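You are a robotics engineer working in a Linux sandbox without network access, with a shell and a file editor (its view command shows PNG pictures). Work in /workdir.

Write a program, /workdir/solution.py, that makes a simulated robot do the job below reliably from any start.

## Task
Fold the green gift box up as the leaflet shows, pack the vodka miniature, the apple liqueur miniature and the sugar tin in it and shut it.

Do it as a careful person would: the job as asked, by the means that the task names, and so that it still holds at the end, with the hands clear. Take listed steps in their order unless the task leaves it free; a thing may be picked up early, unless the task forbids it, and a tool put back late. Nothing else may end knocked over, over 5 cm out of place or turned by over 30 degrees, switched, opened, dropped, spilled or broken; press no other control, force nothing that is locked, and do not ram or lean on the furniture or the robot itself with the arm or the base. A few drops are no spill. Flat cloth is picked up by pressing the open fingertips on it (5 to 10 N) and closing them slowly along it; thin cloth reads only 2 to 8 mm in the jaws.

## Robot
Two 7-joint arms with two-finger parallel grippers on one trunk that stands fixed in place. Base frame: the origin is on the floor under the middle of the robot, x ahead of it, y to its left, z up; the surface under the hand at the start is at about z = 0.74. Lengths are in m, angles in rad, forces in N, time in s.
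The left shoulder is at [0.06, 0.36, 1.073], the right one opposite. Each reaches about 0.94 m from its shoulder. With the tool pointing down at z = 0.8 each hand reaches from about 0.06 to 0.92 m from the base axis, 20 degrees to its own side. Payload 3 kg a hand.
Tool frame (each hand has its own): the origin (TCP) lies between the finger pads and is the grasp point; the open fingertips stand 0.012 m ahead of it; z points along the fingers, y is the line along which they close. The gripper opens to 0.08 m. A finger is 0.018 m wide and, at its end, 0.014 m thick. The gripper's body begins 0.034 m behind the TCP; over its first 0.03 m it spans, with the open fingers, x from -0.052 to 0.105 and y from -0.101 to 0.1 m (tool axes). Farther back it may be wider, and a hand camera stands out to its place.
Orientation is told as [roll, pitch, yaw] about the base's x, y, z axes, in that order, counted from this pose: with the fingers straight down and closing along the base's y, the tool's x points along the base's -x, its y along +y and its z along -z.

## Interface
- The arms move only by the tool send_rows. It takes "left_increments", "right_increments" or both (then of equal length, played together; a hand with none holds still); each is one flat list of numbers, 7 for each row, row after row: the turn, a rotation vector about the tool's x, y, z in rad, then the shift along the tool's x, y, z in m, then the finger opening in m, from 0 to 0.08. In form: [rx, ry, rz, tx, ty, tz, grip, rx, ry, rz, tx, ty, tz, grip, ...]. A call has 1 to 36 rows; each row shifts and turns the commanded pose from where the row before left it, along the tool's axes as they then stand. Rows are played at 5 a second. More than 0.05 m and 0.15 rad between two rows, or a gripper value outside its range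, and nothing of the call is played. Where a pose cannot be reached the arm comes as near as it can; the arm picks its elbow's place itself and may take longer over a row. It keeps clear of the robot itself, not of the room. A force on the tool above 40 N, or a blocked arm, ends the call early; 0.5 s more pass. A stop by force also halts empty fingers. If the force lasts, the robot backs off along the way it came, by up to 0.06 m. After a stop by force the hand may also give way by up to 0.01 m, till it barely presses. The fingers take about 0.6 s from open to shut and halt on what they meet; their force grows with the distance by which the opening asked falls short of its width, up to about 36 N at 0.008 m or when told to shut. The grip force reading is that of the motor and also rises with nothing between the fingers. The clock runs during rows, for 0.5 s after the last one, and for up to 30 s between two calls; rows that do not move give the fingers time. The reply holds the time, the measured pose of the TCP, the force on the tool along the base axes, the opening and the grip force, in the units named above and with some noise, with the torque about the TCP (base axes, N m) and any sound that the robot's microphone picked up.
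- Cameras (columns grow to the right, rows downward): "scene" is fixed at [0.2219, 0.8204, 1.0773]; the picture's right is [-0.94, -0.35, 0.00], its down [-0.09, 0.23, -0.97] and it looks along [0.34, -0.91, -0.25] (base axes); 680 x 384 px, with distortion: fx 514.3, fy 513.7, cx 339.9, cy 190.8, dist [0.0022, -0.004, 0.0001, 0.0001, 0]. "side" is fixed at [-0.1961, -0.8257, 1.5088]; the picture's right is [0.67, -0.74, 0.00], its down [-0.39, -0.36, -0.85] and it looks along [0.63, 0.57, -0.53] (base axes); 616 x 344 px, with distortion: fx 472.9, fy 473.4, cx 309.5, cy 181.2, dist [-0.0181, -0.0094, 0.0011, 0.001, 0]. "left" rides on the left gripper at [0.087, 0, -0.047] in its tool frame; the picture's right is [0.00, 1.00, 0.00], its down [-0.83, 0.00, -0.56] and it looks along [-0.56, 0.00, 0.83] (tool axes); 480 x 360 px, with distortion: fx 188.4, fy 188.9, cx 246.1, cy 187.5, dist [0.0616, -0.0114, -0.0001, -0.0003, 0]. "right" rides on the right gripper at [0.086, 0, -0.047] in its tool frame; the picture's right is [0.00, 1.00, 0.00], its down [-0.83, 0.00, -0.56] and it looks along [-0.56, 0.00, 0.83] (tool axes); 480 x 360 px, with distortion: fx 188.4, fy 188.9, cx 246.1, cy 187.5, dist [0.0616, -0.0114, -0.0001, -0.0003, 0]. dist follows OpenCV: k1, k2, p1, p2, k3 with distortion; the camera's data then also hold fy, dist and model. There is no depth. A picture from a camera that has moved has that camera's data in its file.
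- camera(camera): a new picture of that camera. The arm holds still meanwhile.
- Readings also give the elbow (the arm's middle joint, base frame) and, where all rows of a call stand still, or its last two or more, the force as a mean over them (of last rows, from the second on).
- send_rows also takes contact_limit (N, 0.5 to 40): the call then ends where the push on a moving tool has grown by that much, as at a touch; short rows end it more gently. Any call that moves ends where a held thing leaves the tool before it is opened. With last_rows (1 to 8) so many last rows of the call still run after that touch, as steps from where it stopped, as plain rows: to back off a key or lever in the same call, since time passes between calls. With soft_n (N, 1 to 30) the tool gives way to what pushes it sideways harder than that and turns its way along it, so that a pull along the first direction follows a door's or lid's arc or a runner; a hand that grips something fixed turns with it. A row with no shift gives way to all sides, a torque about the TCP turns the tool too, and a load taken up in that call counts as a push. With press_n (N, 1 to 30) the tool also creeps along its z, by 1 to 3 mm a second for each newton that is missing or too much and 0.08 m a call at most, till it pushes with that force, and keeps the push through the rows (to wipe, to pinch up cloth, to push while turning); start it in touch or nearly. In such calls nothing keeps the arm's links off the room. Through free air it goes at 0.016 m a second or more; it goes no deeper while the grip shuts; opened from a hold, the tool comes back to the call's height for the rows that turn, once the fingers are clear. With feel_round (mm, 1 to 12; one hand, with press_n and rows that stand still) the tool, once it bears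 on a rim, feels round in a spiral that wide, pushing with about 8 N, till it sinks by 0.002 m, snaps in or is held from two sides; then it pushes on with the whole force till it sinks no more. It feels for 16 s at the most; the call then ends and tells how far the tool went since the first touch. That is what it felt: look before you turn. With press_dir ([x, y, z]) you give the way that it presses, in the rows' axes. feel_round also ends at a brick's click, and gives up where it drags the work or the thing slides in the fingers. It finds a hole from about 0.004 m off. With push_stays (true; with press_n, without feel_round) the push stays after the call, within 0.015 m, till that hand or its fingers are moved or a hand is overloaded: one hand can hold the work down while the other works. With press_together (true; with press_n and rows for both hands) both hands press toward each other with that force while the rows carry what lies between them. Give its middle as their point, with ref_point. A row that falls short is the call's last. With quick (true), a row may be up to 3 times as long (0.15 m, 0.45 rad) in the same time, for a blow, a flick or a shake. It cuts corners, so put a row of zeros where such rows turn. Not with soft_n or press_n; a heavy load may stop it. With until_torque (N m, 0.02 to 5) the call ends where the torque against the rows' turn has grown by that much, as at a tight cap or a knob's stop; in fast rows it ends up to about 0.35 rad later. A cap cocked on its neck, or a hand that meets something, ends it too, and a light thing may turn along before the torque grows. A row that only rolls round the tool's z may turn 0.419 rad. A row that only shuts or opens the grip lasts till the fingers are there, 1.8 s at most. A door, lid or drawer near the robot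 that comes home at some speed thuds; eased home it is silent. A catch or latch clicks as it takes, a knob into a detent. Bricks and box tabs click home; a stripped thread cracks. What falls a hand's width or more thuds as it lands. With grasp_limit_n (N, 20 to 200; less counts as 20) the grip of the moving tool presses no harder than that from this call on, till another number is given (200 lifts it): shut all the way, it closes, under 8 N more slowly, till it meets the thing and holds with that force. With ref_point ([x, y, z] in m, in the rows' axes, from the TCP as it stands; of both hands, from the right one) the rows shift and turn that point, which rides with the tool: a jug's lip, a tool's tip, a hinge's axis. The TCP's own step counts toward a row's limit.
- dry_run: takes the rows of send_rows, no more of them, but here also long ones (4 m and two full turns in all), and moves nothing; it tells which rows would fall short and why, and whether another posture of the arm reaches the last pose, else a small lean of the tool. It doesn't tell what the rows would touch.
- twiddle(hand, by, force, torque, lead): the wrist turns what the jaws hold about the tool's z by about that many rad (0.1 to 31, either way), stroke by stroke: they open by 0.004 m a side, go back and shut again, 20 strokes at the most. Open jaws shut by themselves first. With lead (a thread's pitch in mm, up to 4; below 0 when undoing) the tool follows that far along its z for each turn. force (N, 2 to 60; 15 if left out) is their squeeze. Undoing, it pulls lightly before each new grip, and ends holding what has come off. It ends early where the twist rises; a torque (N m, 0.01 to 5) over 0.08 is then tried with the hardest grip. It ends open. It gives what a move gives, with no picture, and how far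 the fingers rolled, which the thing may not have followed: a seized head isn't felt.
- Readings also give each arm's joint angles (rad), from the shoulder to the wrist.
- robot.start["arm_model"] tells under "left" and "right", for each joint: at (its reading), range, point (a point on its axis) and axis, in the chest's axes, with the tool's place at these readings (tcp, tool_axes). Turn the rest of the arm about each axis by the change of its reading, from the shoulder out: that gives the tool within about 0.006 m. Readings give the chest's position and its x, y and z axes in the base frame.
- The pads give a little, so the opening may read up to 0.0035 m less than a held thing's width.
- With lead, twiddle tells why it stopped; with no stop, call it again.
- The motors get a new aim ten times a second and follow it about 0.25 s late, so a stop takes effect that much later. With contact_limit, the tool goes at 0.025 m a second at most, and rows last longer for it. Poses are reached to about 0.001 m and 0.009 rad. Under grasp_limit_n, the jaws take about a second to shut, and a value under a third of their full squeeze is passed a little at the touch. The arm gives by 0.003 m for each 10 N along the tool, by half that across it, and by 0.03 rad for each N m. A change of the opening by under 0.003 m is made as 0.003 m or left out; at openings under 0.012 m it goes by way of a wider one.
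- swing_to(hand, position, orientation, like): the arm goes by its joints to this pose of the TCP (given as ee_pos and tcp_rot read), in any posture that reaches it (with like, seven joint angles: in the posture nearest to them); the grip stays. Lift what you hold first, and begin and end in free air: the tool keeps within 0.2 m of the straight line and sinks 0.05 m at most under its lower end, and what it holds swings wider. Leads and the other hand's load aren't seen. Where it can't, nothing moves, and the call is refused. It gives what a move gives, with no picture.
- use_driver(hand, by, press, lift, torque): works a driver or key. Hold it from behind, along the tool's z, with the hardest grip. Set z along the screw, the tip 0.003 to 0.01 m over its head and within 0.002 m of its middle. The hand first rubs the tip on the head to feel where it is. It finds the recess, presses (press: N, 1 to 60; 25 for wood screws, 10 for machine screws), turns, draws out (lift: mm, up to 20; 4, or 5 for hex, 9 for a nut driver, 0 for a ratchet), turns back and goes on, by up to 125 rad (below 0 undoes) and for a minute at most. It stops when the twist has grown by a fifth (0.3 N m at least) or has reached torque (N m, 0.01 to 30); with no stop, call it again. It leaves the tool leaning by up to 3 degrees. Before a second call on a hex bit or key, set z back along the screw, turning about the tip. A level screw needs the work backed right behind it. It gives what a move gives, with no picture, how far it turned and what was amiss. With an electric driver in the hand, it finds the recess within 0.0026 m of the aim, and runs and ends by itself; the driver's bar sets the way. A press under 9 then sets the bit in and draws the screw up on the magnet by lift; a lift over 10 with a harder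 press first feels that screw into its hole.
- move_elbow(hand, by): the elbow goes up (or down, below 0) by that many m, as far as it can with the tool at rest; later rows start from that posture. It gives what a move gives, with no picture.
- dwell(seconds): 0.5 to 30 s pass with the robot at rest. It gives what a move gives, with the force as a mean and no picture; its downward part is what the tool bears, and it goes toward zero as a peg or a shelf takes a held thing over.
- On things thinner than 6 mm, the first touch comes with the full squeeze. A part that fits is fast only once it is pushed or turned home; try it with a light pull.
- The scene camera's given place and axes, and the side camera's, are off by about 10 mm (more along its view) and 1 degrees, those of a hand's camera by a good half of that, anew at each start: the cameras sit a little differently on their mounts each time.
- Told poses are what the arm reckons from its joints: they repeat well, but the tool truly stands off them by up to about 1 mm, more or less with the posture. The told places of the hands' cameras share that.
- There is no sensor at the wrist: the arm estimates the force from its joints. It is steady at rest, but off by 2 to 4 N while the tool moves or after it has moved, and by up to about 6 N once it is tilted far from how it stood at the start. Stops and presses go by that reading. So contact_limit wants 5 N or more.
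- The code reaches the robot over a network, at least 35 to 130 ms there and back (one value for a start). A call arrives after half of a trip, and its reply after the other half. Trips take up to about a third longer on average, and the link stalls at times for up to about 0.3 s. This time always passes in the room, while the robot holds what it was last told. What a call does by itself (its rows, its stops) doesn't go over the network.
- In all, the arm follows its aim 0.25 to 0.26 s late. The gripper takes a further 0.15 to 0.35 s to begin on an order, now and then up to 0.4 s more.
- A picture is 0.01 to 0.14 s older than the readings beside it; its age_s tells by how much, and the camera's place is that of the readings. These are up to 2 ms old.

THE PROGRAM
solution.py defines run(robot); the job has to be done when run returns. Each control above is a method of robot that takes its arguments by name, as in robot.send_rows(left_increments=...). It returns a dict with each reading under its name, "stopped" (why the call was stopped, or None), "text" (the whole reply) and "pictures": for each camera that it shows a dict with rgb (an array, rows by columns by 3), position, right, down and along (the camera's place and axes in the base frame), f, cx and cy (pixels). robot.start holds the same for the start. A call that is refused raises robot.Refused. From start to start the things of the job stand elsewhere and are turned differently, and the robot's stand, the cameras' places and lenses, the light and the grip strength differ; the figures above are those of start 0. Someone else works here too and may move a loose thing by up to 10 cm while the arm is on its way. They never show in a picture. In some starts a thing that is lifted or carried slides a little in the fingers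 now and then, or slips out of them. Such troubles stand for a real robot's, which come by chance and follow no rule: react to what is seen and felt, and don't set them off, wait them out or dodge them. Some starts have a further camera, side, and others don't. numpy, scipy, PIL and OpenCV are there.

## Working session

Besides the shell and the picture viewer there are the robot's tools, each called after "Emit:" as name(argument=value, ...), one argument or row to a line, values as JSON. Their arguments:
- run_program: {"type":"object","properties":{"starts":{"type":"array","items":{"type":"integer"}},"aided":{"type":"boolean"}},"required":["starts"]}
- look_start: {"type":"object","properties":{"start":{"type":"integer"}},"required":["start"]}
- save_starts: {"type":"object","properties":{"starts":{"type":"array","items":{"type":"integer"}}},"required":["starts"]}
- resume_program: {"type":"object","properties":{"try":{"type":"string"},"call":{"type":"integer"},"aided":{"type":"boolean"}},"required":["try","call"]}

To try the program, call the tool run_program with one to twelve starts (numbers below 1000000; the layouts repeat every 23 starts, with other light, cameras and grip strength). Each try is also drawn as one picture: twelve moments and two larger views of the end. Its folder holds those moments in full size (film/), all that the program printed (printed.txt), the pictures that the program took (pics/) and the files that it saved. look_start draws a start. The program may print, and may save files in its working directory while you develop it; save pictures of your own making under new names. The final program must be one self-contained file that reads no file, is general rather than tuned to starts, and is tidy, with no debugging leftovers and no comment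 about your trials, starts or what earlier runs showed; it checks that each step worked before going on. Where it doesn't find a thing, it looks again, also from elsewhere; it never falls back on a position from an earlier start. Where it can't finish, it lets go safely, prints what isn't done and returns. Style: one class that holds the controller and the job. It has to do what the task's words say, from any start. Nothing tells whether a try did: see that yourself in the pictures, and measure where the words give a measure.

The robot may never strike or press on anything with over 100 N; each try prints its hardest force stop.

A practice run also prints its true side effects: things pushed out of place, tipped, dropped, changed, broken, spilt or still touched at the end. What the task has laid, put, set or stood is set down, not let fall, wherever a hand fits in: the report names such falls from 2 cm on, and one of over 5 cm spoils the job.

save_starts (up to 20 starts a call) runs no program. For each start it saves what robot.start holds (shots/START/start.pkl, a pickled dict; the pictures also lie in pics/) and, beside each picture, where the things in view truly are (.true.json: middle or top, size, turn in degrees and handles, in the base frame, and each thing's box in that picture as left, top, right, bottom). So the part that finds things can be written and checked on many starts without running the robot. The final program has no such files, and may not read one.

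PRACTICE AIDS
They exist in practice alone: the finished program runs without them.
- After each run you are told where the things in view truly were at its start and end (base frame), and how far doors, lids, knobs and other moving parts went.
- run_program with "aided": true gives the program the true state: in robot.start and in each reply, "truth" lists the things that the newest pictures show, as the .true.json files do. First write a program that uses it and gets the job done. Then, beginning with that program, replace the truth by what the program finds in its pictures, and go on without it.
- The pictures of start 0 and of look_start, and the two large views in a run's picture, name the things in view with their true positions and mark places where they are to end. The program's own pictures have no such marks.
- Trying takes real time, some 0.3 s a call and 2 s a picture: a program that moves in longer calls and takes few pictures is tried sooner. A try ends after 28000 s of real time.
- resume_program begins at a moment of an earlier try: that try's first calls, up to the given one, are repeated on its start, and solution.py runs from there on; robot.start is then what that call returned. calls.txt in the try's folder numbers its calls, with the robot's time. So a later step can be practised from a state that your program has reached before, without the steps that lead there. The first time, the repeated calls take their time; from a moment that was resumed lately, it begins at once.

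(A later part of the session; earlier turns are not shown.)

Emit:
run_program(
  starts=[11,17,21,1,2,4,6,7],
  aided=true,
)

```text
start 11: the program ran to its end; ended at 1141 s after 595 calls; force stops 0; side effects: gift box flap is still touched; gift box right dust is still touched; picture: runs/070_start11/film.png
truly, at the start (base frame, m): green gift box middle [0.403, 0.173, 0.741], turned -111.0 degrees; vodka miniature middle [0.317, -0.129, 0.75], turned -10.0 degrees; green gift box inside top [0.406, 0.172, 0.743], turned -111.0 degrees; apple liqueur miniature middle [0.438, -0.104, 0.75], turned -62.0 degrees; sugar tin middle [0.524, 0.457, 0.749], turned 175.0 degrees; green gift box right lid wing middle [0.534, -0.001, 0.741], turned to 0.0 degrees (shut 90.0, open 0.0); green gift box right back ear middle [0.442, 0.021, 0.741], turned to 0.0 degrees (shut 90.0, open 0.0); green gift box right inner wall middle [0.329, -0.017, 0.741], turned to 0.0 degrees (shut 90.0, open 0.0); green gift box right wall top middle [0.341, 0.015, 0.741], turned to 0.0 degrees (shut 90.0, open 0.0); green gift box right outer wall middle [0.354, 0.047, 0.741], turned to 0.0 degrees (shut 90.0, open 0.0); green gift box lid middle [0.575, 0.107, 0.741], turned to -0.0 degrees (shut 90.0, open 0.0); green gift box back wall middle [0.489, 0.14, 0.741], turned to -0.0 degrees (shut 90.0, open 0.0); green gift box left inner wall middle [0.476, 0.364, 0.741], turned to 0.0 degrees (shut 90.0, open 0.0); green gift box left wall top middle [0.464, 0.332, 0.741], turned to 0.0 degrees (shut 90.0, open 0.0); green gift box tuck flap middle [0.656, 0.075, 0.741], turned to -0.0 degrees (shut 90.0, open 0.0); green gift box left outer wall middle [0.451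, 0.299, 0.741], turned to 0.0 degrees (shut 90.0, open 0.0)
truly, at the end (base frame, m): green gift box middle [0.409, 0.205, 0.742], turned -95.0 degrees; vodka miniature middle [0.413, 0.254, 0.753], turned -94.0 degrees; green gift box inside top [0.413, 0.204, 0.743], turned -95.0 degrees; apple liqueur miniature middle [0.406, 0.155, 0.753], turned -95.0 degrees; sugar tin middle [0.41, 0.203, 0.753], turned 170.0 degrees; green gift box right lid wing middle [0.448, 0.125, 0.866], turned to 132.1 degrees (shut 90.0, open 0.0); green gift box tuck flap middle [0.474, 0.199, 0.952], turned to -0.7 degrees (shut 90.0, open 0.0); green gift box right wall top middle [0.401, 0.104, 0.805], turned to 80.6 degrees (shut 90.0, open 0.0); green gift box lid middle [0.472, 0.199, 0.865], turned to -1.1 degrees (shut 90.0, open 0.0); green gift box right back ear middle [0.435, 0.102, 0.772], turned to 89.6 degrees (shut 90.0, open 0.0); green gift box right inner wall middle [0.401, 0.108, 0.775], turned to 98.7 degrees (shut 90.0, open 0.0); green gift box right outer wall middle [0.401, 0.101, 0.773], turned to 89.6 degrees (shut 90.0, open 0.0); green gift box left lid wing middle [0.48, 0.314, 0.866], turned to 1.2 degrees (shut 90.0, open 0.0); green gift box right front ear middle [0.367, 0.107, 0.772], turned to 89.6 degrees (shut 90.0, open 0.0); green gift box back wall middle [0.47, 0.2, 0.773], turned to 89.9 degrees (shut 90.0, open 0.0); green gift box front wall middle [0.348, 0.209, 0.773], turned to 90.1 degrees (shut 90.0, open 0.0)
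truly, parts that move: green gift box right lid wing turns from 90 (shut) to 0 (open) degrees: 0 at the start, -1.5 to 132.1 on the way, 132.1 at the end; green gift box right back ear turns from 90 (shut) to 0 (open) degrees: 0 at the start, 0 to 144.8 on the way, 89.6 at the end; green gift box right inner wall turns from 90 (shut) to 0 (open) degrees: 0 at the start, -0.8 to 118.1 on the way, 98.7 at the end; green gift box right wall top turns from 90 (shut) to 0 (open) degrees: 0 at the start, -1.4 to 98.3 on the way, 80.6 at the end; green gift box right outer wall turns from 90 (shut) to 0 (open) degrees: 0 at the start, -6.4 to 90.4 on the way, 89.6 at the end; green gift box lid turns from 90 (shut) to 0 (open) degrees: -0 at the start, -2.9 to 0.3 on the way, -1.1 at the end; green gift box back wall turns from 90 (shut) to 0 (open) degrees: -0 at the start, -0.3 to 91.4 on the way, 89.9 at the end; green gift box left inner wall turns from 90 (shut) to 0 (open) degrees: 0 at the start, -0.9 to 118 on the way, 98.7 at the end
Could not raise the front wall: the front wall did not come up
  (call 44)
Could not fold the left ears in: the left back ear does not stay folded
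  (call 169)
Could not bend the right wing: a pose was out of reach
  (call 407)
Could not bend the right wing: a pose was out of reach
  (call 443)
Could not bend the right wing: a pose was out of reach
  (call 480)
Could not bend the right wing: a pose was out of reach
  (call 517)
Could not bend the right wing: a pose was out of reach
  (call 554)
Could not bend the right wing: a pose was out of reach
  (call 592)
ended at step 10, call 595, t=1140.9

start 17: the program ran to its end; ended at 892 s after 427 calls; force stops 0; side effects: none; picture: runs/070_start17/film.png
truly, at the start (base frame, m): green gift box middle [0.382, 0.106, 0.741], turned -65.0 degrees; vodka miniature middle [0.371, -0.211, 0.75], turned -124.0 degrees; green gift box inside top [0.386, 0.107, 0.743], turned -65.0 degrees; apple liqueur miniature middle [0.575, -0.121, 0.75], turned -34.0 degrees; sugar tin middle [0.7, 0.385, 0.749], turned 151.0 degrees; green gift box right inner wall middle [0.47, -0.079, 0.741], turned to 0.0 degrees (shut 90.0, open 0.0); green gift box left back ear middle [0.41, 0.26, 0.741], turned to 0.0 degrees (shut 90.0, open 0.0); green gift box left lid wing middle [0.5, 0.289, 0.741], turned to 0.0 degrees (shut 90.0, open 0.0); green gift box right wall top middle [0.455, -0.048, 0.741], turned to 0.0 degrees (shut 90.0, open 0.0); green gift box right outer wall middle [0.44, -0.016, 0.741], turned to 0.0 degrees (shut 90.0, open 0.0); green gift box left outer wall middle [0.324, 0.228, 0.741], turned to 0.0 degrees (shut 90.0, open 0.0); green gift box back wall middle [0.466, 0.146, 0.741], turned to -0.0 degrees (shut 90.0, open 0.0); green gift box lid middle [0.549, 0.185, 0.741], turned to -0.0 degrees (shut 90.0, open 0.0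); green gift box left wall top middle [0.309, 0.259, 0.741], turned to 0.0 degrees (shut 90.0, open 0.0); green gift box right back ear middle [0.52, 0.03, 0.741], turned to 0.0 degrees (shut 90.0, open 0.0); green gift box left inner wall middle [0.295, 0.29, 0.741], turned to 0.0 degrees (shut 90.0, open 0.0)
truly, at the end (base frame, m): green gift box middle [0.429, 0.106, 0.741], turned -88.0 degrees; vodka miniature middle [0.429, 0.156, 0.753], turned -88.0 degrees; green gift box inside top [0.433, 0.106, 0.743], turned -88.0 degrees; apple liqueur miniature middle [0.432, 0.057, 0.753], turned -88.0 degrees; sugar tin middle [0.429, 0.105, 0.752], turned 154.0 degrees; green gift box left wall top middle [0.425, 0.206, 0.805], turned to 81.2 degrees (shut 90.0, open 0.0); green gift box left outer wall middle [0.425, 0.21, 0.773], turned to 89.6 degrees (shut 90.0, open 0.0); green gift box left lid wing middle [0.426, 0.199, 0.779], turned to 89.1 degrees (shut 90.0, open 0.0); green gift box left inner wall middle [0.425, 0.203, 0.775], turned to 98.1 degrees (shut 90.0, open 0.0); green gift box left front ear middle [0.391, 0.205, 0.772], turned to 89.5 degrees (shut 90.0, open 0.0); green gift box left back ear middle [0.459, 0.207, 0.771], turned to 89.6 degrees (shut 90.0, open 0.0); green gift box right wall top middle [0.432, 0.006, 0.805], turned to 80.6 degrees (shut 90.0, open 0.0); green gift box lid middle [0.429, 0.106, 0.802], turned to 91.0 degrees (shut 90.0, open 0.0); green gift box tuck flap middle [0.37, 0.104, 0.772], turned to 88.6 degrees (shut 90.0, open 0.0); green gift box front wall middle [0.367, 0.104, 0.773], turned to 89.2 degrees (shut 90.0, open 0.0); green gift box back wall middle [0.489, 0.108, 0.773], turned to 91.2 degrees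 (shut 90.0, open 0.0)
truly, parts that move: green gift box right inner wall turns from 90 (shut) to 0 (open) degrees: 0 at the start, -1.1 to 113.5 on the way, 98.7 at the end; green gift box left back ear turns from 90 (shut) to 0 (open) degrees: 0 at the start, 0 to 146.7 on the way, 89.6 at the end; green gift box left lid wing turns from 90 (shut) to 0 (open) degrees: 0 at the start, 0 to 150.4 on the way, 89.1 at the end; green gift box right wall top turns from 90 (shut) to 0 (open) degrees: 0 at the start, -1.7 to 99.4 on the way, 80.6 at the end; green gift box right outer wall turns from 90 (shut) to 0 (open) degrees: 0 at the start, -7.4 to 90.4 on the way, 89.6 at the end; green gift box left outer wall turns from 90 (shut) to 0 (open) degrees: 0 at the start, -7.5 to 90.4 on the way, 89.6 at the end; green gift box back wall turns from 90 (shut) to 0 (open) degrees: -0 at the start, -0.1 to 91.2 on the way, 91.2 at the end; green gift box lid turns from 90 (shut) to 0 (open) degrees: -0 at the start, -4.7 to 91 on the way, 91 at the end
ended at step 12, call 427, t=891.8

start 21: the program ran to its end; ended at 924 s after 439 calls; force stops 0; side effects: none; picture: runs/070_start21/film.png
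truly, at the start (base frame, m): green gift box middle [0.533, -0.091, 0.741], turned -124.0 degrees; vodka miniature middle [0.319, -0.316, 0.75], turned -153.0 degrees; green gift box inside top [0.536, -0.093, 0.743], turned -124.0 degrees; apple liqueur miniature middle [0.455, -0.368, 0.75], turned 140.0 degrees; sugar tin middle [0.716, 0.215, 0.749], turned 1.0 degrees; green gift box left front ear middle [0.529, 0.066, 0.741], turned to -0.0 degrees (shut 90.0, open 0.0); green gift box left inner wall middle [0.648, 0.078, 0.741], turned to 0.0 degrees (shut 90.0, open 0.0); green gift box left wall top middle [0.629, 0.049, 0.741], turned to 0.0 degrees (shut 90.0, open 0.0); green gift box left outer wall middle [0.609, 0.02, 0.741], turned to 0.0 degrees (shut 90.0, open 0.0); green gift box right back ear middle [0.537, -0.248, 0.741], turned to 0.0 degrees (shut 90.0, open 0.0); green gift box right lid wing middle [0.621, -0.291, 0.741], turned to 0.0 degrees (shut 90.0, open 0.0); green gift box right inner wall middle [0.418, -0.259, 0.741], turned to 0.0 degrees (shut 90.0, open 0.0); green gift box right wall top middle [0.437, -0.231, 0.741], turned to 0.0 degrees (shut 90.0, open 0.0); green gift box right outer wall middle [0.457, -0.202, 0.741], turned to 0.0 degrees (shut 90.0, open 0.0); green gift box left back ear middle [0.681, -0.038, 0.741], turned to 0.0 degrees (shut 90.0, open 0.0); green gift box front wall middle [0.457, -0.039, 0.741], turned to 0.0 degrees (shut 90.0, open 0.0)
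truly, at the end (base frame, m): green gift box middle [0.481, 0.008, 0.741], turned -88.0 degrees; vodka miniature middle [0.481, 0.057, 0.753], turned 93.0 degrees; green gift box inside top [0.485, 0.008, 0.743], turned -88.0 degrees; apple liqueur miniature middle [0.485, -0.041, 0.753], turned 91.0 degrees; sugar tin middle [0.481, 0.007, 0.752], turned 3.0 degrees; green gift box left wall top middle [0.478, 0.108, 0.805], turned to 80.2 degrees (shut 90.0, open 0.0); green gift box left outer wall middle [0.478, 0.111, 0.773], turned to 89.6 degrees (shut 90.0, open 0.0); green gift box left inner wall middle [0.478, 0.104, 0.775], turned to 99.1 degrees (shut 90.0, open 0.0); green gift box left lid wing middle [0.478, 0.1, 0.779], turned to 89.7 degrees (shut 90.0, open 0.0); green gift box left front ear middle [0.443, 0.107, 0.772], turned to 89.5 degrees (shut 90.0, open 0.0); green gift box left back ear middle [0.511, 0.109, 0.771], turned to 89.6 degrees (shut 90.0, open 0.0); green gift box right wall top middle [0.484, -0.092, 0.805], turned to 80.1 degrees (shut 90.0, open 0.0); green gift box lid middle [0.481, 0.008, 0.802], turned to 91.0 degrees (shut 90.0, open 0.0); green gift box tuck flap middle [0.422, 0.006, 0.772], turned to 88.6 degrees (shut 90.0, open 0.0); green gift box front wall middle [0.419, 0.006, 0.773], turned to 89.2 degrees (shut 90.0, open 0.0); green gift box back wall middle [0.542, 0.01, 0.773], turned to 91.2 degrees (shut 90.0, open 0.0)
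truly, parts that move: green gift box left front ear turns from 90 (shut) to 0 (open) degrees: -0 at the start, -24.8 to 144.7 on the way, 89.5 at the end; green gift box left inner wall turns from 90 (shut) to 0 (open) degrees: 0 at the start, -1.1 to 110.2 on the way, 99.1 at the end; green gift box left wall top turns from 90 (shut) to 0 (open) degrees: 0 at the start, -1.7 to 99.2 on the way, 80.2 at the end; green gift box left outer wall turns from 90 (shut) to 0 (open) degrees: 0 at the start, -7.4 to 90.4 on the way, 89.6 at the end; green gift box right back ear turns from 90 (shut) to 0 (open) degrees: 0 at the start, 0 to 145.4 on the way, 89.5 at the end; green gift box right lid wing turns from 90 (shut) to 0 (open) degrees: 0 at the start, 0 to 150.3 on the way, 89.1 at the end; green gift box right inner wall turns from 90 (shut) to 0 (open) degrees: 0 at the start, -1 to 109.6 on the way, 99.2 at the end; green gift box right wall top turns from 90 (shut) to 0 (open) degrees: 0 at the start, -1.6 to 99.4 on the way, 80.1 at the end
ended at step 12, call 439, t=923.3

start 1: the program ran to its end; ended at 944 s after 462 calls; force stops 0; side effects: none; picture: runs/070_start1/film.png
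truly, at the start (base frame, m): green gift box middle [0.481, 0.028, 0.741], turned -110.0 degrees; vodka miniature middle [0.439, -0.273, 0.75], turned -91.0 degrees; green gift box inside top [0.484, 0.026, 0.743], turned -110.0 degrees; apple liqueur miniature middle [0.665, -0.228, 0.75], turned 94.0 degrees; sugar tin middle [0.6, 0.35, 0.749], turned 74.0 degrees; green gift box right back ear middle [0.524, -0.123, 0.741], turned to 0.0 degrees (shut 90.0, open 0.0); green gift box right inner wall middle [0.412, -0.165, 0.741], turned to 0.0 degrees (shut 90.0, open 0.0); green gift box right wall top middle [0.424, -0.133, 0.741], turned to 0.0 degrees (shut 90.0, open 0.0); green gift box right lid wing middle [0.617, -0.143, 0.741], turned to 0.0 degrees (shut 90.0, open 0.0); green gift box right outer wall middle [0.436, -0.1, 0.741], turned to 0.0 degrees (shut 90.0, open 0.0); green gift box left inner wall middle [0.549, 0.22, 0.741], turned to 0.0 degrees (shut 90.0, open 0.0); green gift box left wall top middle [0.537, 0.188, 0.741], turned to 0.0 degrees (shut 90.0, open 0.0); green gift box left back ear middle [0.61, 0.117, 0.741], turned to 0.0 degrees (shut 90.0, open 0.0); green gift box left outer wall middle [0.526, 0.155, 0.741], turned to 0.0 degrees (shut 90.0, open 0.0); green gift box back wall middle [0.568, -0.004, 0.741], turned to -0.0 degrees (shut 90.0, open 0.0); green gift box right front ear middle [0.352, -0.062, 0.741], turned to -0.0 degrees (shut 90.0, open 0.0)
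truly, at the end (base frame, m): green gift box middle [0.483, 0.026, 0.741], turned -88.0 degrees; vodka miniature middle [0.481, 0.075, 0.753], turned -89.0 degrees; green gift box inside top [0.487, 0.026, 0.743], turned -88.0 degrees; apple liqueur miniature middle [0.485, -0.022, 0.753], turned 91.0 degrees; sugar tin middle [0.482, 0.024, 0.752], turned 76.0 degrees; green gift box left wall top middle [0.479, 0.126, 0.805], turned to 80.4 degrees (shut 90.0, open 0.0); green gift box left outer wall middle [0.479, 0.129, 0.773], turned to 89.6 degrees (shut 90.0, open 0.0); green gift box left inner wall middle [0.479, 0.122, 0.775], turned to 98.8 degrees (shut 90.0, open 0.0); green gift box left lid wing middle [0.48, 0.118, 0.779], turned to 89.3 degrees (shut 90.0, open 0.0); green gift box left front ear middle [0.445, 0.124, 0.772], turned to 89.5 degrees (shut 90.0, open 0.0); green gift box left back ear middle [0.512, 0.127, 0.771], turned to 89.6 degrees (shut 90.0, open 0.0); green gift box right wall top middle [0.486, -0.074, 0.805], turned to 81.8 degrees (shut 90.0, open 0.0); green gift box lid middle [0.483, 0.026, 0.802], turned to 91.1 degrees (shut 90.0, open 0.0); green gift box tuck flap middle [0.424, 0.024, 0.772], turned to 88.4 degrees (shut 90.0, open 0.0); green gift box front wall middle [0.421, 0.023, 0.773], turned to 89.3 degrees (shut 90.0, open 0.0); green gift box right outer wall middle [0.486, -0.078, 0.773], turned to 89.6 degrees (shut 90.0, open 0.0)
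truly, parts that move: green gift box right back ear turns from 90 (shut) to 0 (open) degrees: 0 at the start, 0 to 146.4 on the way, 89.5 at the end; green gift box right inner wall turns from 90 (shut) to 0 (open) degrees: 0 at the start, -1.1 to 113 on the way, 97.5 at the end; green gift box right wall top turns from 90 (shut) to 0 (open) degrees: 0 at the start, -1.7 to 99.1 on the way, 81.8 at the end; green gift box right lid wing turns from 90 (shut) to 0 (open) degrees: 0 at the start, 0 to 152.6 on the way, 90.2 at the end; green gift box right outer wall turns from 90 (shut) to 0 (open) degrees: 0 at the start, -7 to 90.4 on the way, 89.6 at the end; green gift box left inner wall turns from 90 (shut) to 0 (open) degrees: 0 at the start, -1.1 to 116.5 on the way, 98.8 at the end; green gift box left wall top turns from 90 (shut) to 0 (open) degrees: 0 at the start, -1.7 to 99.2 on the way, 80.4 at the end; green gift box left back ear turns from 90 (shut) to 0 (open) degrees: 0 at the start, 0 to 146.6 on the way, 89.6 at the end
Could not fold the left ears in: stopped in row 5 (right hand): the held thing left the tool; the commanded pose is now the measured one
  (call 108)
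Could not pack the apple liqueur miniature: the apple liqueur miniature is no longer where it was
  (call 280)
ended at step 12, call 462, t=943.8

start 2: the program ran to its end; ended at 883 s after 424 calls; force stops 0; side effects: none; picture: runs/070_start2/film.png
truly, at the start (base frame, m): green gift box middle [0.47, 0.023, 0.741], turned -105.0 degrees; vodka miniature middle [0.373, -0.278, 0.75], turned 15.0 degrees; green gift box inside top [0.474, 0.022, 0.743], turned -105.0 degrees; apple liqueur miniature middle [0.631, -0.281, 0.75], turned -87.0 degrees; sugar tin middle [0.729, 0.198, 0.749], turned 7.0 degrees; green gift box left back ear middle [0.592, 0.122, 0.741], turned to 0.0 degrees (shut 90.0, open 0.0); green gift box right lid wing middle [0.618, -0.137, 0.741], turned to 0.0 degrees (shut 90.0, open 0.0); green gift box left wall top middle [0.514, 0.187, 0.741], turned to 0.0 degrees (shut 90.0, open 0.0); green gift box left outer wall middle [0.505, 0.154, 0.741], turned to 0.0 degrees (shut 90.0, open 0.0); green gift box left inner wall middle [0.523, 0.22, 0.741], turned to 0.0 degrees (shut 90.0, open 0.0); green gift box right back ear middle [0.525, -0.124, 0.741], turned to 0.0 degrees (shut 90.0, open 0.0); green gift box left lid wing middle [0.679, 0.086, 0.741], turned to 0.0 degrees (shut 90.0, open 0.0); green gift box right inner wall middle [0.416, -0.173, 0.741], turned to 0.0 degrees (shut 90.0, open 0.0); green gift box right wall top middle [0.425, -0.14, 0.741], turned to 0.0 degrees (shut 90.0, open 0.0); green gift box left front ear middle [0.415, 0.17, 0.741], turned to -0.0 degrees (shut 90.0, open 0.0); green gift box right outer wall middle [0.434, -0.107, 0.741], turned to 0.0 degrees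 (shut 90.0, open 0.0)
truly, at the end (base frame, m): green gift box middle [0.476, -0.003, 0.741], turned -86.0 degrees; vodka miniature middle [0.472, 0.046, 0.753], turned -86.0 degrees; green gift box inside top [0.48, -0.003, 0.743], turned -86.0 degrees; apple liqueur miniature middle [0.481, -0.053, 0.753], turned -86.0 degrees; sugar tin middle [0.475, -0.005, 0.752], turned 12.0 degrees; green gift box left wall top middle [0.468, 0.097, 0.805], turned to 80.0 degrees (shut 90.0, open 0.0); green gift box left outer wall middle [0.468, 0.1, 0.773], turned to 89.6 degrees (shut 90.0, open 0.0); green gift box left inner wall middle [0.468, 0.093, 0.775], turned to 99.2 degrees (shut 90.0, open 0.0); green gift box left lid wing middle [0.469, 0.089, 0.779], turned to 89.9 degrees (shut 90.0, open 0.0); green gift box left front ear middle [0.434, 0.094, 0.772], turned to 89.5 degrees (shut 90.0, open 0.0); green gift box left back ear middle [0.501, 0.099, 0.771], turned to 89.6 degrees (shut 90.0, open 0.0); green gift box right wall top middle [0.483, -0.103, 0.805], turned to 80.3 degrees (shut 90.0, open 0.0); green gift box lid middle [0.476, -0.003, 0.802], turned to 91.1 degrees (shut 90.0, open 0.0); green gift box tuck flap middle [0.417, -0.008, 0.772], turned to 88.5 degrees (shut 90.0, open 0.0); green gift box front wall middle [0.414, -0.008, 0.773], turned to 89.2 degrees (shut 90.0, open 0.0); green gift box back wall middle [0.536, 0.001, 0.773], turned to 91.1 degrees (shut 90.0, open 0.0)
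truly, parts that move: green gift box left back ear turns from 90 (shut) to 0 (open) degrees: 0 at the start, 0 to 147.3 on the way, 89.6 at the end; green gift box right lid wing turns from 90 (shut) to 0 (open) degrees: 0 at the start, 0 to 151.5 on the way, 89.6 at the end; green gift box left wall top turns from 90 (shut) to 0 (open) degrees: 0 at the start, -1.8 to 99.1 on the way, 80 at the end; green gift box left outer wall turns from 90 (shut) to 0 (open) degrees: 0 at the start, -7.6 to 90.4 on the way, 89.6 at the end; green gift box left inner wall turns from 90 (shut) to 0 (open) degrees: 0 at the start, -1.2 to 110.8 on the way, 99.2 at the end; green gift box right back ear turns from 90 (shut) to 0 (open) degrees: 0 at the start, 0 to 145.9 on the way, 89.5 at the end; green gift box left lid wing turns from 90 (shut) to 0 (open) degrees: 0 at the start, 0 to 152.2 on the way, 89.9 at the end; green gift box right inner wall turns from 90 (shut) to 0 (open) degrees: 0 at the start, -1.2 to 110.3 on the way, 98.9 at the end
Could not pack the vodka miniature: the vodka miniature is no longer where it was
  (call 233)
ended at step 12, call 424, t=882.7

start 4: the program ran to its end; ended at 834 s after 387 calls; force stops 5, the hardest at 64 N; side effects: none; picture: runs/070_start4/film.png
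truly, at the start (base frame, m): green gift box middle [0.407, 0.105, 0.741], turned -87.0 degrees; vodka miniature middle [0.429, -0.182, 0.75], turned -177.0 degrees; green gift box inside top [0.411, 0.105, 0.743], turned -87.0 degrees; apple liqueur miniature middle [0.607, -0.109, 0.75], turned -50.0 degrees; sugar tin middle [0.519, 0.509, 0.749], turned 130.0 degrees; green gift box left inner wall middle [0.397, 0.309, 0.741], turned to 0.0 degrees (shut 90.0, open 0.0); green gift box left wall top middle [0.399, 0.274, 0.741], turned to 0.0 degrees (shut 90.0, open 0.0); green gift box left outer wall middle [0.4, 0.24, 0.741], turned to 0.0 degrees (shut 90.0, open 0.0); green gift box left back ear middle [0.492, 0.237, 0.741], turned to 0.0 degrees (shut 90.0, open 0.0); green gift box left front ear middle [0.309, 0.227, 0.741], turned to -0.0 degrees (shut 90.0, open 0.0); green gift box left lid wing middle [0.586, 0.23, 0.741], turned to 0.0 degrees (shut 90.0, open 0.0); green gift box right lid wing middle [0.598, -0.001, 0.741], turned to 0.0 degrees (shut 90.0, open 0.0); green gift box right back ear middle [0.505, -0.018, 0.741], turned to 0.0 degrees (shut 90.0, open 0.0); green gift box right inner wall middle [0.418, -0.099, 0.741], turned to 0.0 degrees (shut 90.0, open 0.0); green gift box back wall middle [0.5, 0.11, 0.741], turned to -0.0 degrees (shut 90.0, open 0.0); green gift box right wall top middle [0.416, -0.065, 0.741], turned to 0.0 degrees (shut 90.0, open 0.0)
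truly, at the end (base frame, m): green gift box middle [0.469, 0.137, 0.741], turned -94.0 degrees; vodka miniature middle [0.429, -0.182, 0.75], turned -177.0 degrees; green gift box inside top [0.473, 0.136, 0.743], turned -94.0 degrees; apple liqueur miniature middle [0.607, -0.109, 0.75], turned -50.0 degrees; sugar tin middle [0.519, 0.509, 0.749], turned 130.0 degrees; green gift box left lid wing middle [0.545, 0.247, 0.865], turned to 0.2 degrees (shut 90.0, open 0.0); green gift box left inner wall middle [0.476, 0.248, 0.805], turned to 71.8 degrees (shut 90.0, open 0.0); green gift box left wall top middle [0.478, 0.278, 0.795], turned to 43.7 degrees (shut 90.0, open 0.0); green gift box right wall top middle [0.462, 0.037, 0.805], turned to 80.6 degrees (shut 90.0, open 0.0); green gift box lid middle [0.537, 0.132, 0.864], turned to 0.1 degrees (shut 90.0, open 0.0); green gift box left back ear middle [0.511, 0.235, 0.773], turned to 86.8 degrees (shut 90.0, open 0.0); green gift box left front ear middle [0.442, 0.24, 0.772], turned to 87.1 degrees (shut 90.0, open 0.0); green gift box right front ear middle [0.428, 0.039, 0.772], turned to 89.6 degrees (shut 90.0, open 0.0); green gift box left outer wall middle [0.477, 0.259, 0.766], turned to 51.9 degrees (shut 90.0, open 0.0); green gift box right inner wall middle [0.462, 0.04, 0.775], turned to 98.6 degrees (shut 90.0, open 0.0); green gift box tuck flap middle [0.542, 0.132, 0.952], turned to 0.1 degrees (shut 90.0, open 0.0)
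truly, parts that move: green gift box left inner wall turns from 90 (shut) to 0 (open) degrees: 0 at the start, -1.1 to 120.3 on the way, 71.8 at the end; green gift box left wall top turns from 90 (shut) to 0 (open) degrees: 0 at the start, -1.7 to 98.8 on the way, 43.7 at the end; green gift box left outer wall turns from 90 (shut) to 0 (open) degrees: 0 at the start, -7.3 to 90.4 on the way, 51.9 at the end; green gift box left back ear turns from 90 (shut) to 0 (open) degrees: 0 at the start, 0 to 147.1 on the way, 86.8 at the end; green gift box left front ear turns from 90 (shut) to 0 (open) degrees: -0 at the start, -27.8 to 147.4 on the way, 87.1 at the end; green gift box left lid wing turns from 90 (shut) to 0 (open) degrees: 0 at the start, 0 to 0.2 on the way, 0.2 at the end; green gift box right lid wing turns from 90 (shut) to 0 (open) degrees: 0 at the start, 0 to 0.4 on the way, 0.4 at the end; green gift box right back ear turns from 90 (shut) to 0 (open) degrees: 0 at the start, 0 to 146.7 on the way, 89.5 at the end
Could not close the left side: a pose was out of reach
  (call 188)
Could not close the left side: stopped in row 6 (left hand): the force on the tool passed its limit at 64 N (the readings are from after the stop); the commanded pose is now the measured one
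  (call 230)
Could not close the left side: stopped in row 6 (left hand): the force on the tool passed its limit at 48 N (the readings are from after the stop); the commanded pose is now the measured one
  (call 266)
Could not close the left side: stopped in row 6 (left hand): the force on the tool passed its limit at 60 N (the readings are from after the stop); the commanded pose is now the measured one
  (call 302)
Could not close the left side: stopped in row 6 (left hand): the force on the tool passed its limit at 57 N (the readings are from after the stop); the commanded pose is now the measured one
  (call 338)
Could not close the left side: stopped in row 6 (left hand): the force on the tool passed its limit at 50 N (the readings are from after the stop); the commanded pose is now the measured one
  (call 384)
GAVE UP close the left side
ended at step 6, call 387, t=834.4

start 6: the program ran to its end; ended at 894 s after 433 calls; force stops 0; side effects: none; picture: runs/070_start6/film.png
truly, at the start (base frame, m): green gift box middle [0.564, -0.011, 0.741], turned -76.0 degrees; vodka miniature middle [0.47, -0.333, 0.75], turned -119.0 degrees; green gift box inside top [0.568, -0.01, 0.743], turned -76.0 degrees; apple liqueur miniature middle [0.737, -0.268, 0.75], turned -115.0 degrees; sugar tin middle [0.526, 0.3, 0.749], turned 44.0 degrees; green gift box left wall top middle [0.524, 0.154, 0.741], turned to 0.0 degrees (shut 90.0, open 0.0); green gift box left inner wall middle [0.516, 0.187, 0.741], turned to 0.0 degrees (shut 90.0, open 0.0); green gift box left outer wall middle [0.533, 0.12, 0.741], turned to 0.0 degrees (shut 90.0, open 0.0); green gift box left front ear middle [0.445, 0.091, 0.741], turned to -0.0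 degrees (shut 90.0, open 0.0); green gift box left back ear middle [0.624, 0.134, 0.741], turned to 0.0 degrees (shut 90.0, open 0.0); green gift box right inner wall middle [0.612, -0.21, 0.741], turned to 0.0 degrees (shut 90.0, open 0.0); green gift box right front ear middle [0.505, -0.157, 0.741], turned to -0.0 degrees (shut 90.0, open 0.0); green gift box right wall top middle [0.604, -0.177, 0.741], turned to 0.0 degrees (shut 90.0, open 0.0); green gift box right outer wall middle [0.596, -0.143, 0.741], turned to 0.0 degrees (shut 90.0, open 0.0); green gift box front wall middle [0.474, -0.033, 0.741], turned to 0.0 degrees (shut 90.0, open 0.0); green gift box left lid wing middle [0.717, 0.144, 0.741], turned to 0.0 degrees (shut 90.0, open 0.0)
truly, at the end (base frame, m): green gift box middle [0.512, -0.006, 0.741], turned -86.0 degrees; vodka miniature middle [0.506, 0.044, 0.753], turned -84.0 degrees; green gift box inside top [0.516, -0.006, 0.743], turned -86.0 degrees; sugar tin middle [0.511, -0.007, 0.752], turned 48.0 degrees; green gift box left wall top middle [0.504, 0.094, 0.805], turned to 80.4 degrees (shut 90.0, open 0.0); green gift box left outer wall middle [0.504, 0.097, 0.773], turned to 89.6 degrees (shut 90.0, open 0.0); green gift box left lid wing middle [0.505, 0.086, 0.779], turned to 89.1 degrees (shut 90.0, open 0.0); green gift box left inner wall middle [0.505, 0.09, 0.775], turned to 98.9 degrees (shut 90.0, open 0.0); green gift box left front ear middle [0.47, 0.091, 0.772], turned to 89.5 degrees (shut 90.0, open 0.0); green gift box left back ear middle [0.538, 0.096, 0.771], turned to 89.6 degrees (shut 90.0, open 0.0); green gift box lid middle [0.512, -0.006, 0.802], turned to 91.1 degrees (shut 90.0, open 0.0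); green gift box right wall top middle [0.519, -0.106, 0.805], turned to 80.9 degrees (shut 90.0, open 0.0); green gift box tuck flap middle [0.453, -0.01, 0.772], turned to 88.5 degrees (shut 90.0, open 0.0); green gift box front wall middle [0.45, -0.011, 0.773], turned to 89.3 degrees (shut 90.0, open 0.0); green gift box back wall middle [0.572, -0.001, 0.773], turned to 91.1 degrees (shut 90.0, open 0.0); green gift box right outer wall middle [0.52, -0.109, 0.773], turned to 89.6 degrees (shut 90.0, open 0.0)
truly, parts that move: green gift box left wall top turns from 90 (shut) to 0 (open) degrees: 0 at the start, -1.8 to 98.8 on the way, 80.4 at the end; green gift box left inner wall turns from 90 (shut) to 0 (open) degrees: 0 at the start, -1.2 to 119.8 on the way, 98.9 at the end; green gift box left outer wall turns from 90 (shut) to 0 (open) degrees: 0 at the start, -7.2 to 90.4 on the way, 89.6 at the end; green gift box left front ear turns from 90 (shut) to 0 (open) degrees: -0 at the start, -27.8 to 145.8 on the way, 89.5 at the end; green gift box left back ear turns from 90 (shut) to 0 (open) degrees: 0 at the start, 0 to 144.9 on the way, 89.6 at the end; green gift box right inner wall turns from 90 (shut) to 0 (open) degrees: 0 at the start, -1.1 to 119 on the way, 98.4 at the end; green gift box right front ear turns from 90 (shut) to 0 (open) degrees: -0 at the start, -27.8 to 157 on the way, 89.5 at the end; green gift box right wall top turns from 90 (shut) to 0 (open) degrees: 0 at the start, -1.6 to 99.1 on the way, 80.9 at the end
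ended at step 12, call 433, t=894.1

start 7: the program ran to its end; ended at 974 s after 449 calls; force stops 5, the hardest at 60 N; side effects: none; picture: runs/070_start7/film.png
truly, at the start (base frame, m): green gift box middle [0.503, 0.148, 0.741], turned -110.0 degrees; vodka miniature middle [0.533, -0.243, 0.75], turned 98.0 degrees; green gift box inside top [0.507, 0.146, 0.743], turned -110.0 degrees; apple liqueur miniature middle [0.635, -0.138, 0.75], turned -30.0 degrees; sugar tin middle [0.699, 0.362, 0.749], turned -25.0 degrees; green gift box left wall top middle [0.56, 0.307, 0.741], turned to 0.0 degrees (shut 90.0, open 0.0); green gift box left outer wall middle [0.549, 0.275, 0.741], turned to 0.0 degrees (shut 90.0, open 0.0); green gift box left inner wall middle [0.572, 0.34, 0.741], turned to 0.0 degrees (shut 90.0, open 0.0); green gift box left front ear middle [0.46, 0.298, 0.741], turned to -0.0 degrees (shut 90.0, open 0.0); green gift box left back ear middle [0.632, 0.237, 0.741], turned to 0.0 degrees (shut 90.0, open 0.0); green gift box right inner wall middle [0.434, -0.045, 0.741], turned to 0.0 degrees (shut 90.0, open 0.0); green gift box right wall top middle [0.446, -0.012, 0.741], turned to 0.0 degrees (shut 90.0, open 0.0); green gift box right back ear middle [0.546, -0.003, 0.741], turned to 0.0 degrees (shut 90.0, open 0.0); green gift box right lid wing middle [0.639, -0.024, 0.741], turned to 0.0 degrees (shut 90.0, open 0.0); green gift box front wall middle [0.416, 0.179, 0.741], turned to 0.0 degrees (shut 90.0, open 0.0); green gift box right outer wall middle [0.458, 0.02, 0.741], turned to 0.0 degrees (shut 90.0, open 0.0)
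truly, at the end (base frame, m): green gift box middle [0.469, 0.088, 0.742], turned -89.0 degrees; vodka miniature middle [0.533, -0.243, 0.75], turned 98.0 degrees; green gift box inside top [0.473, 0.088, 0.743], turned -89.0 degrees; apple liqueur miniature middle [0.635, -0.138, 0.75], turned -30.0 degrees; sugar tin middle [0.699, 0.362, 0.749], turned -25.0 degrees; green gift box right inner wall middle [0.471, -0.03, 0.809], turned to 63.5 degrees (shut 90.0, open 0.0); green gift box right wall top middle [0.471, -0.057, 0.792], turned to 42.0 degrees (shut 90.0, open 0.0); green gift box right front ear middle [0.436, -0.011, 0.772], turned to 92.8 degrees (shut 90.0, open 0.0); green gift box right back ear middle [0.536, -0.012, 0.782], turned to 87.1 degrees (shut 90.0, open 0.0); green gift box left front ear middle [0.433, 0.19, 0.772], turned to 84.6 degrees (shut 90.0, open 0.0); green gift box right outer wall middle [0.471, -0.036, 0.765], turned to 47.9 degrees (shut 90.0, open 0.0); green gift box left back ear middle [0.534, 0.199, 0.781], turned to 68.7 degrees (shut 90.0, open 0.0); green gift box left outer wall middle [0.467, 0.223, 0.742], turned to 0.4 degrees (shut 90.0, open 0.0); green gift box left wall top middle [0.466, 0.258, 0.742], turned to 0.1 degrees (shut 90.0, open 0.0); green gift box front wall middle [0.407, 0.087, 0.773], turned to 88.9 degrees (shut 90.0, open 0.0); green gift box right lid wing middle [0.623, -0.025, 0.826], turned to 0.2 degrees (shut 90.0, open 0.0)
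truly, parts that move: green gift box left wall top turns from 90 (shut) to 0 (open) degrees: 0 at the start, -1.6 to 0.1 on the way, 0.1 at the end; green gift box left outer wall turns from 90 (shut) to 0 (open) degrees: 0 at the start, -7.9 to 0.8 on the way, 0.4 at the end; green gift box left inner wall turns from 90 (shut) to 0 (open) degrees: 0 at the start, -1.1 to 0 on the way, -0.1 at the end; green gift box left front ear turns from 90 (shut) to 0 (open) degrees: -0 at the start, -30.7 to 147.6 on the way, 84.6 at the end; green gift box left back ear turns from 90 (shut) to 0 (open) degrees: 0 at the start, 0 to 145.4 on the way, 68.7 at the end; green gift box right inner wall turns from 90 (shut) to 0 (open) degrees: 0 at the start, -1.2 to 120.4 on the way, 63.5 at the end; green gift box right wall top turns from 90 (shut) to 0 (open) degrees: 0 at the start, -1.8 to 99.2 on the way, 42 at the end; green gift box right back ear turns from 90 (shut) to 0 (open) degrees: 0 at the start, 0 to 147.2 on the way, 87.1 at the end
Could not raise the back and close the right side: stopped in row 6 (right hand): the force on the tool passed its limit at 54 N (the readings are from after the stop); the commanded pose is now the measured one
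  (call 187)
Could not raise the back and close the right side: the tabs of the right side did not click home
  (call 252)
Could not raise the back and close the right side: stopped in row 6 (right hand): the force on the tool passed its limit at 58 N (the readings are from after the stop); the commanded pose is now the measured one
  (call 298)
Could not raise the back and close the right side: stopped in row 6 (right hand): the force on the tool passed its limit at 54 N (the readings are from after the stop); the commanded pose is now the measured one
  (call 344)
Could not raise the back and close the right side: stopped in row 6 (right hand): the force on the tool passed its limit at 57 N (the readings are from after the stop); the commanded pose is now the measured one
  (call 390)
Could not raise the back and close the right side: stopped in row 6 (right hand): the force on the tool passed its limit at 60 N (the readings are from after the stop); the commanded pose is now the measured one
  (call 446)
GAVE UP raise the back and close the right side
ended at step 5, call 449, t=973.6
```

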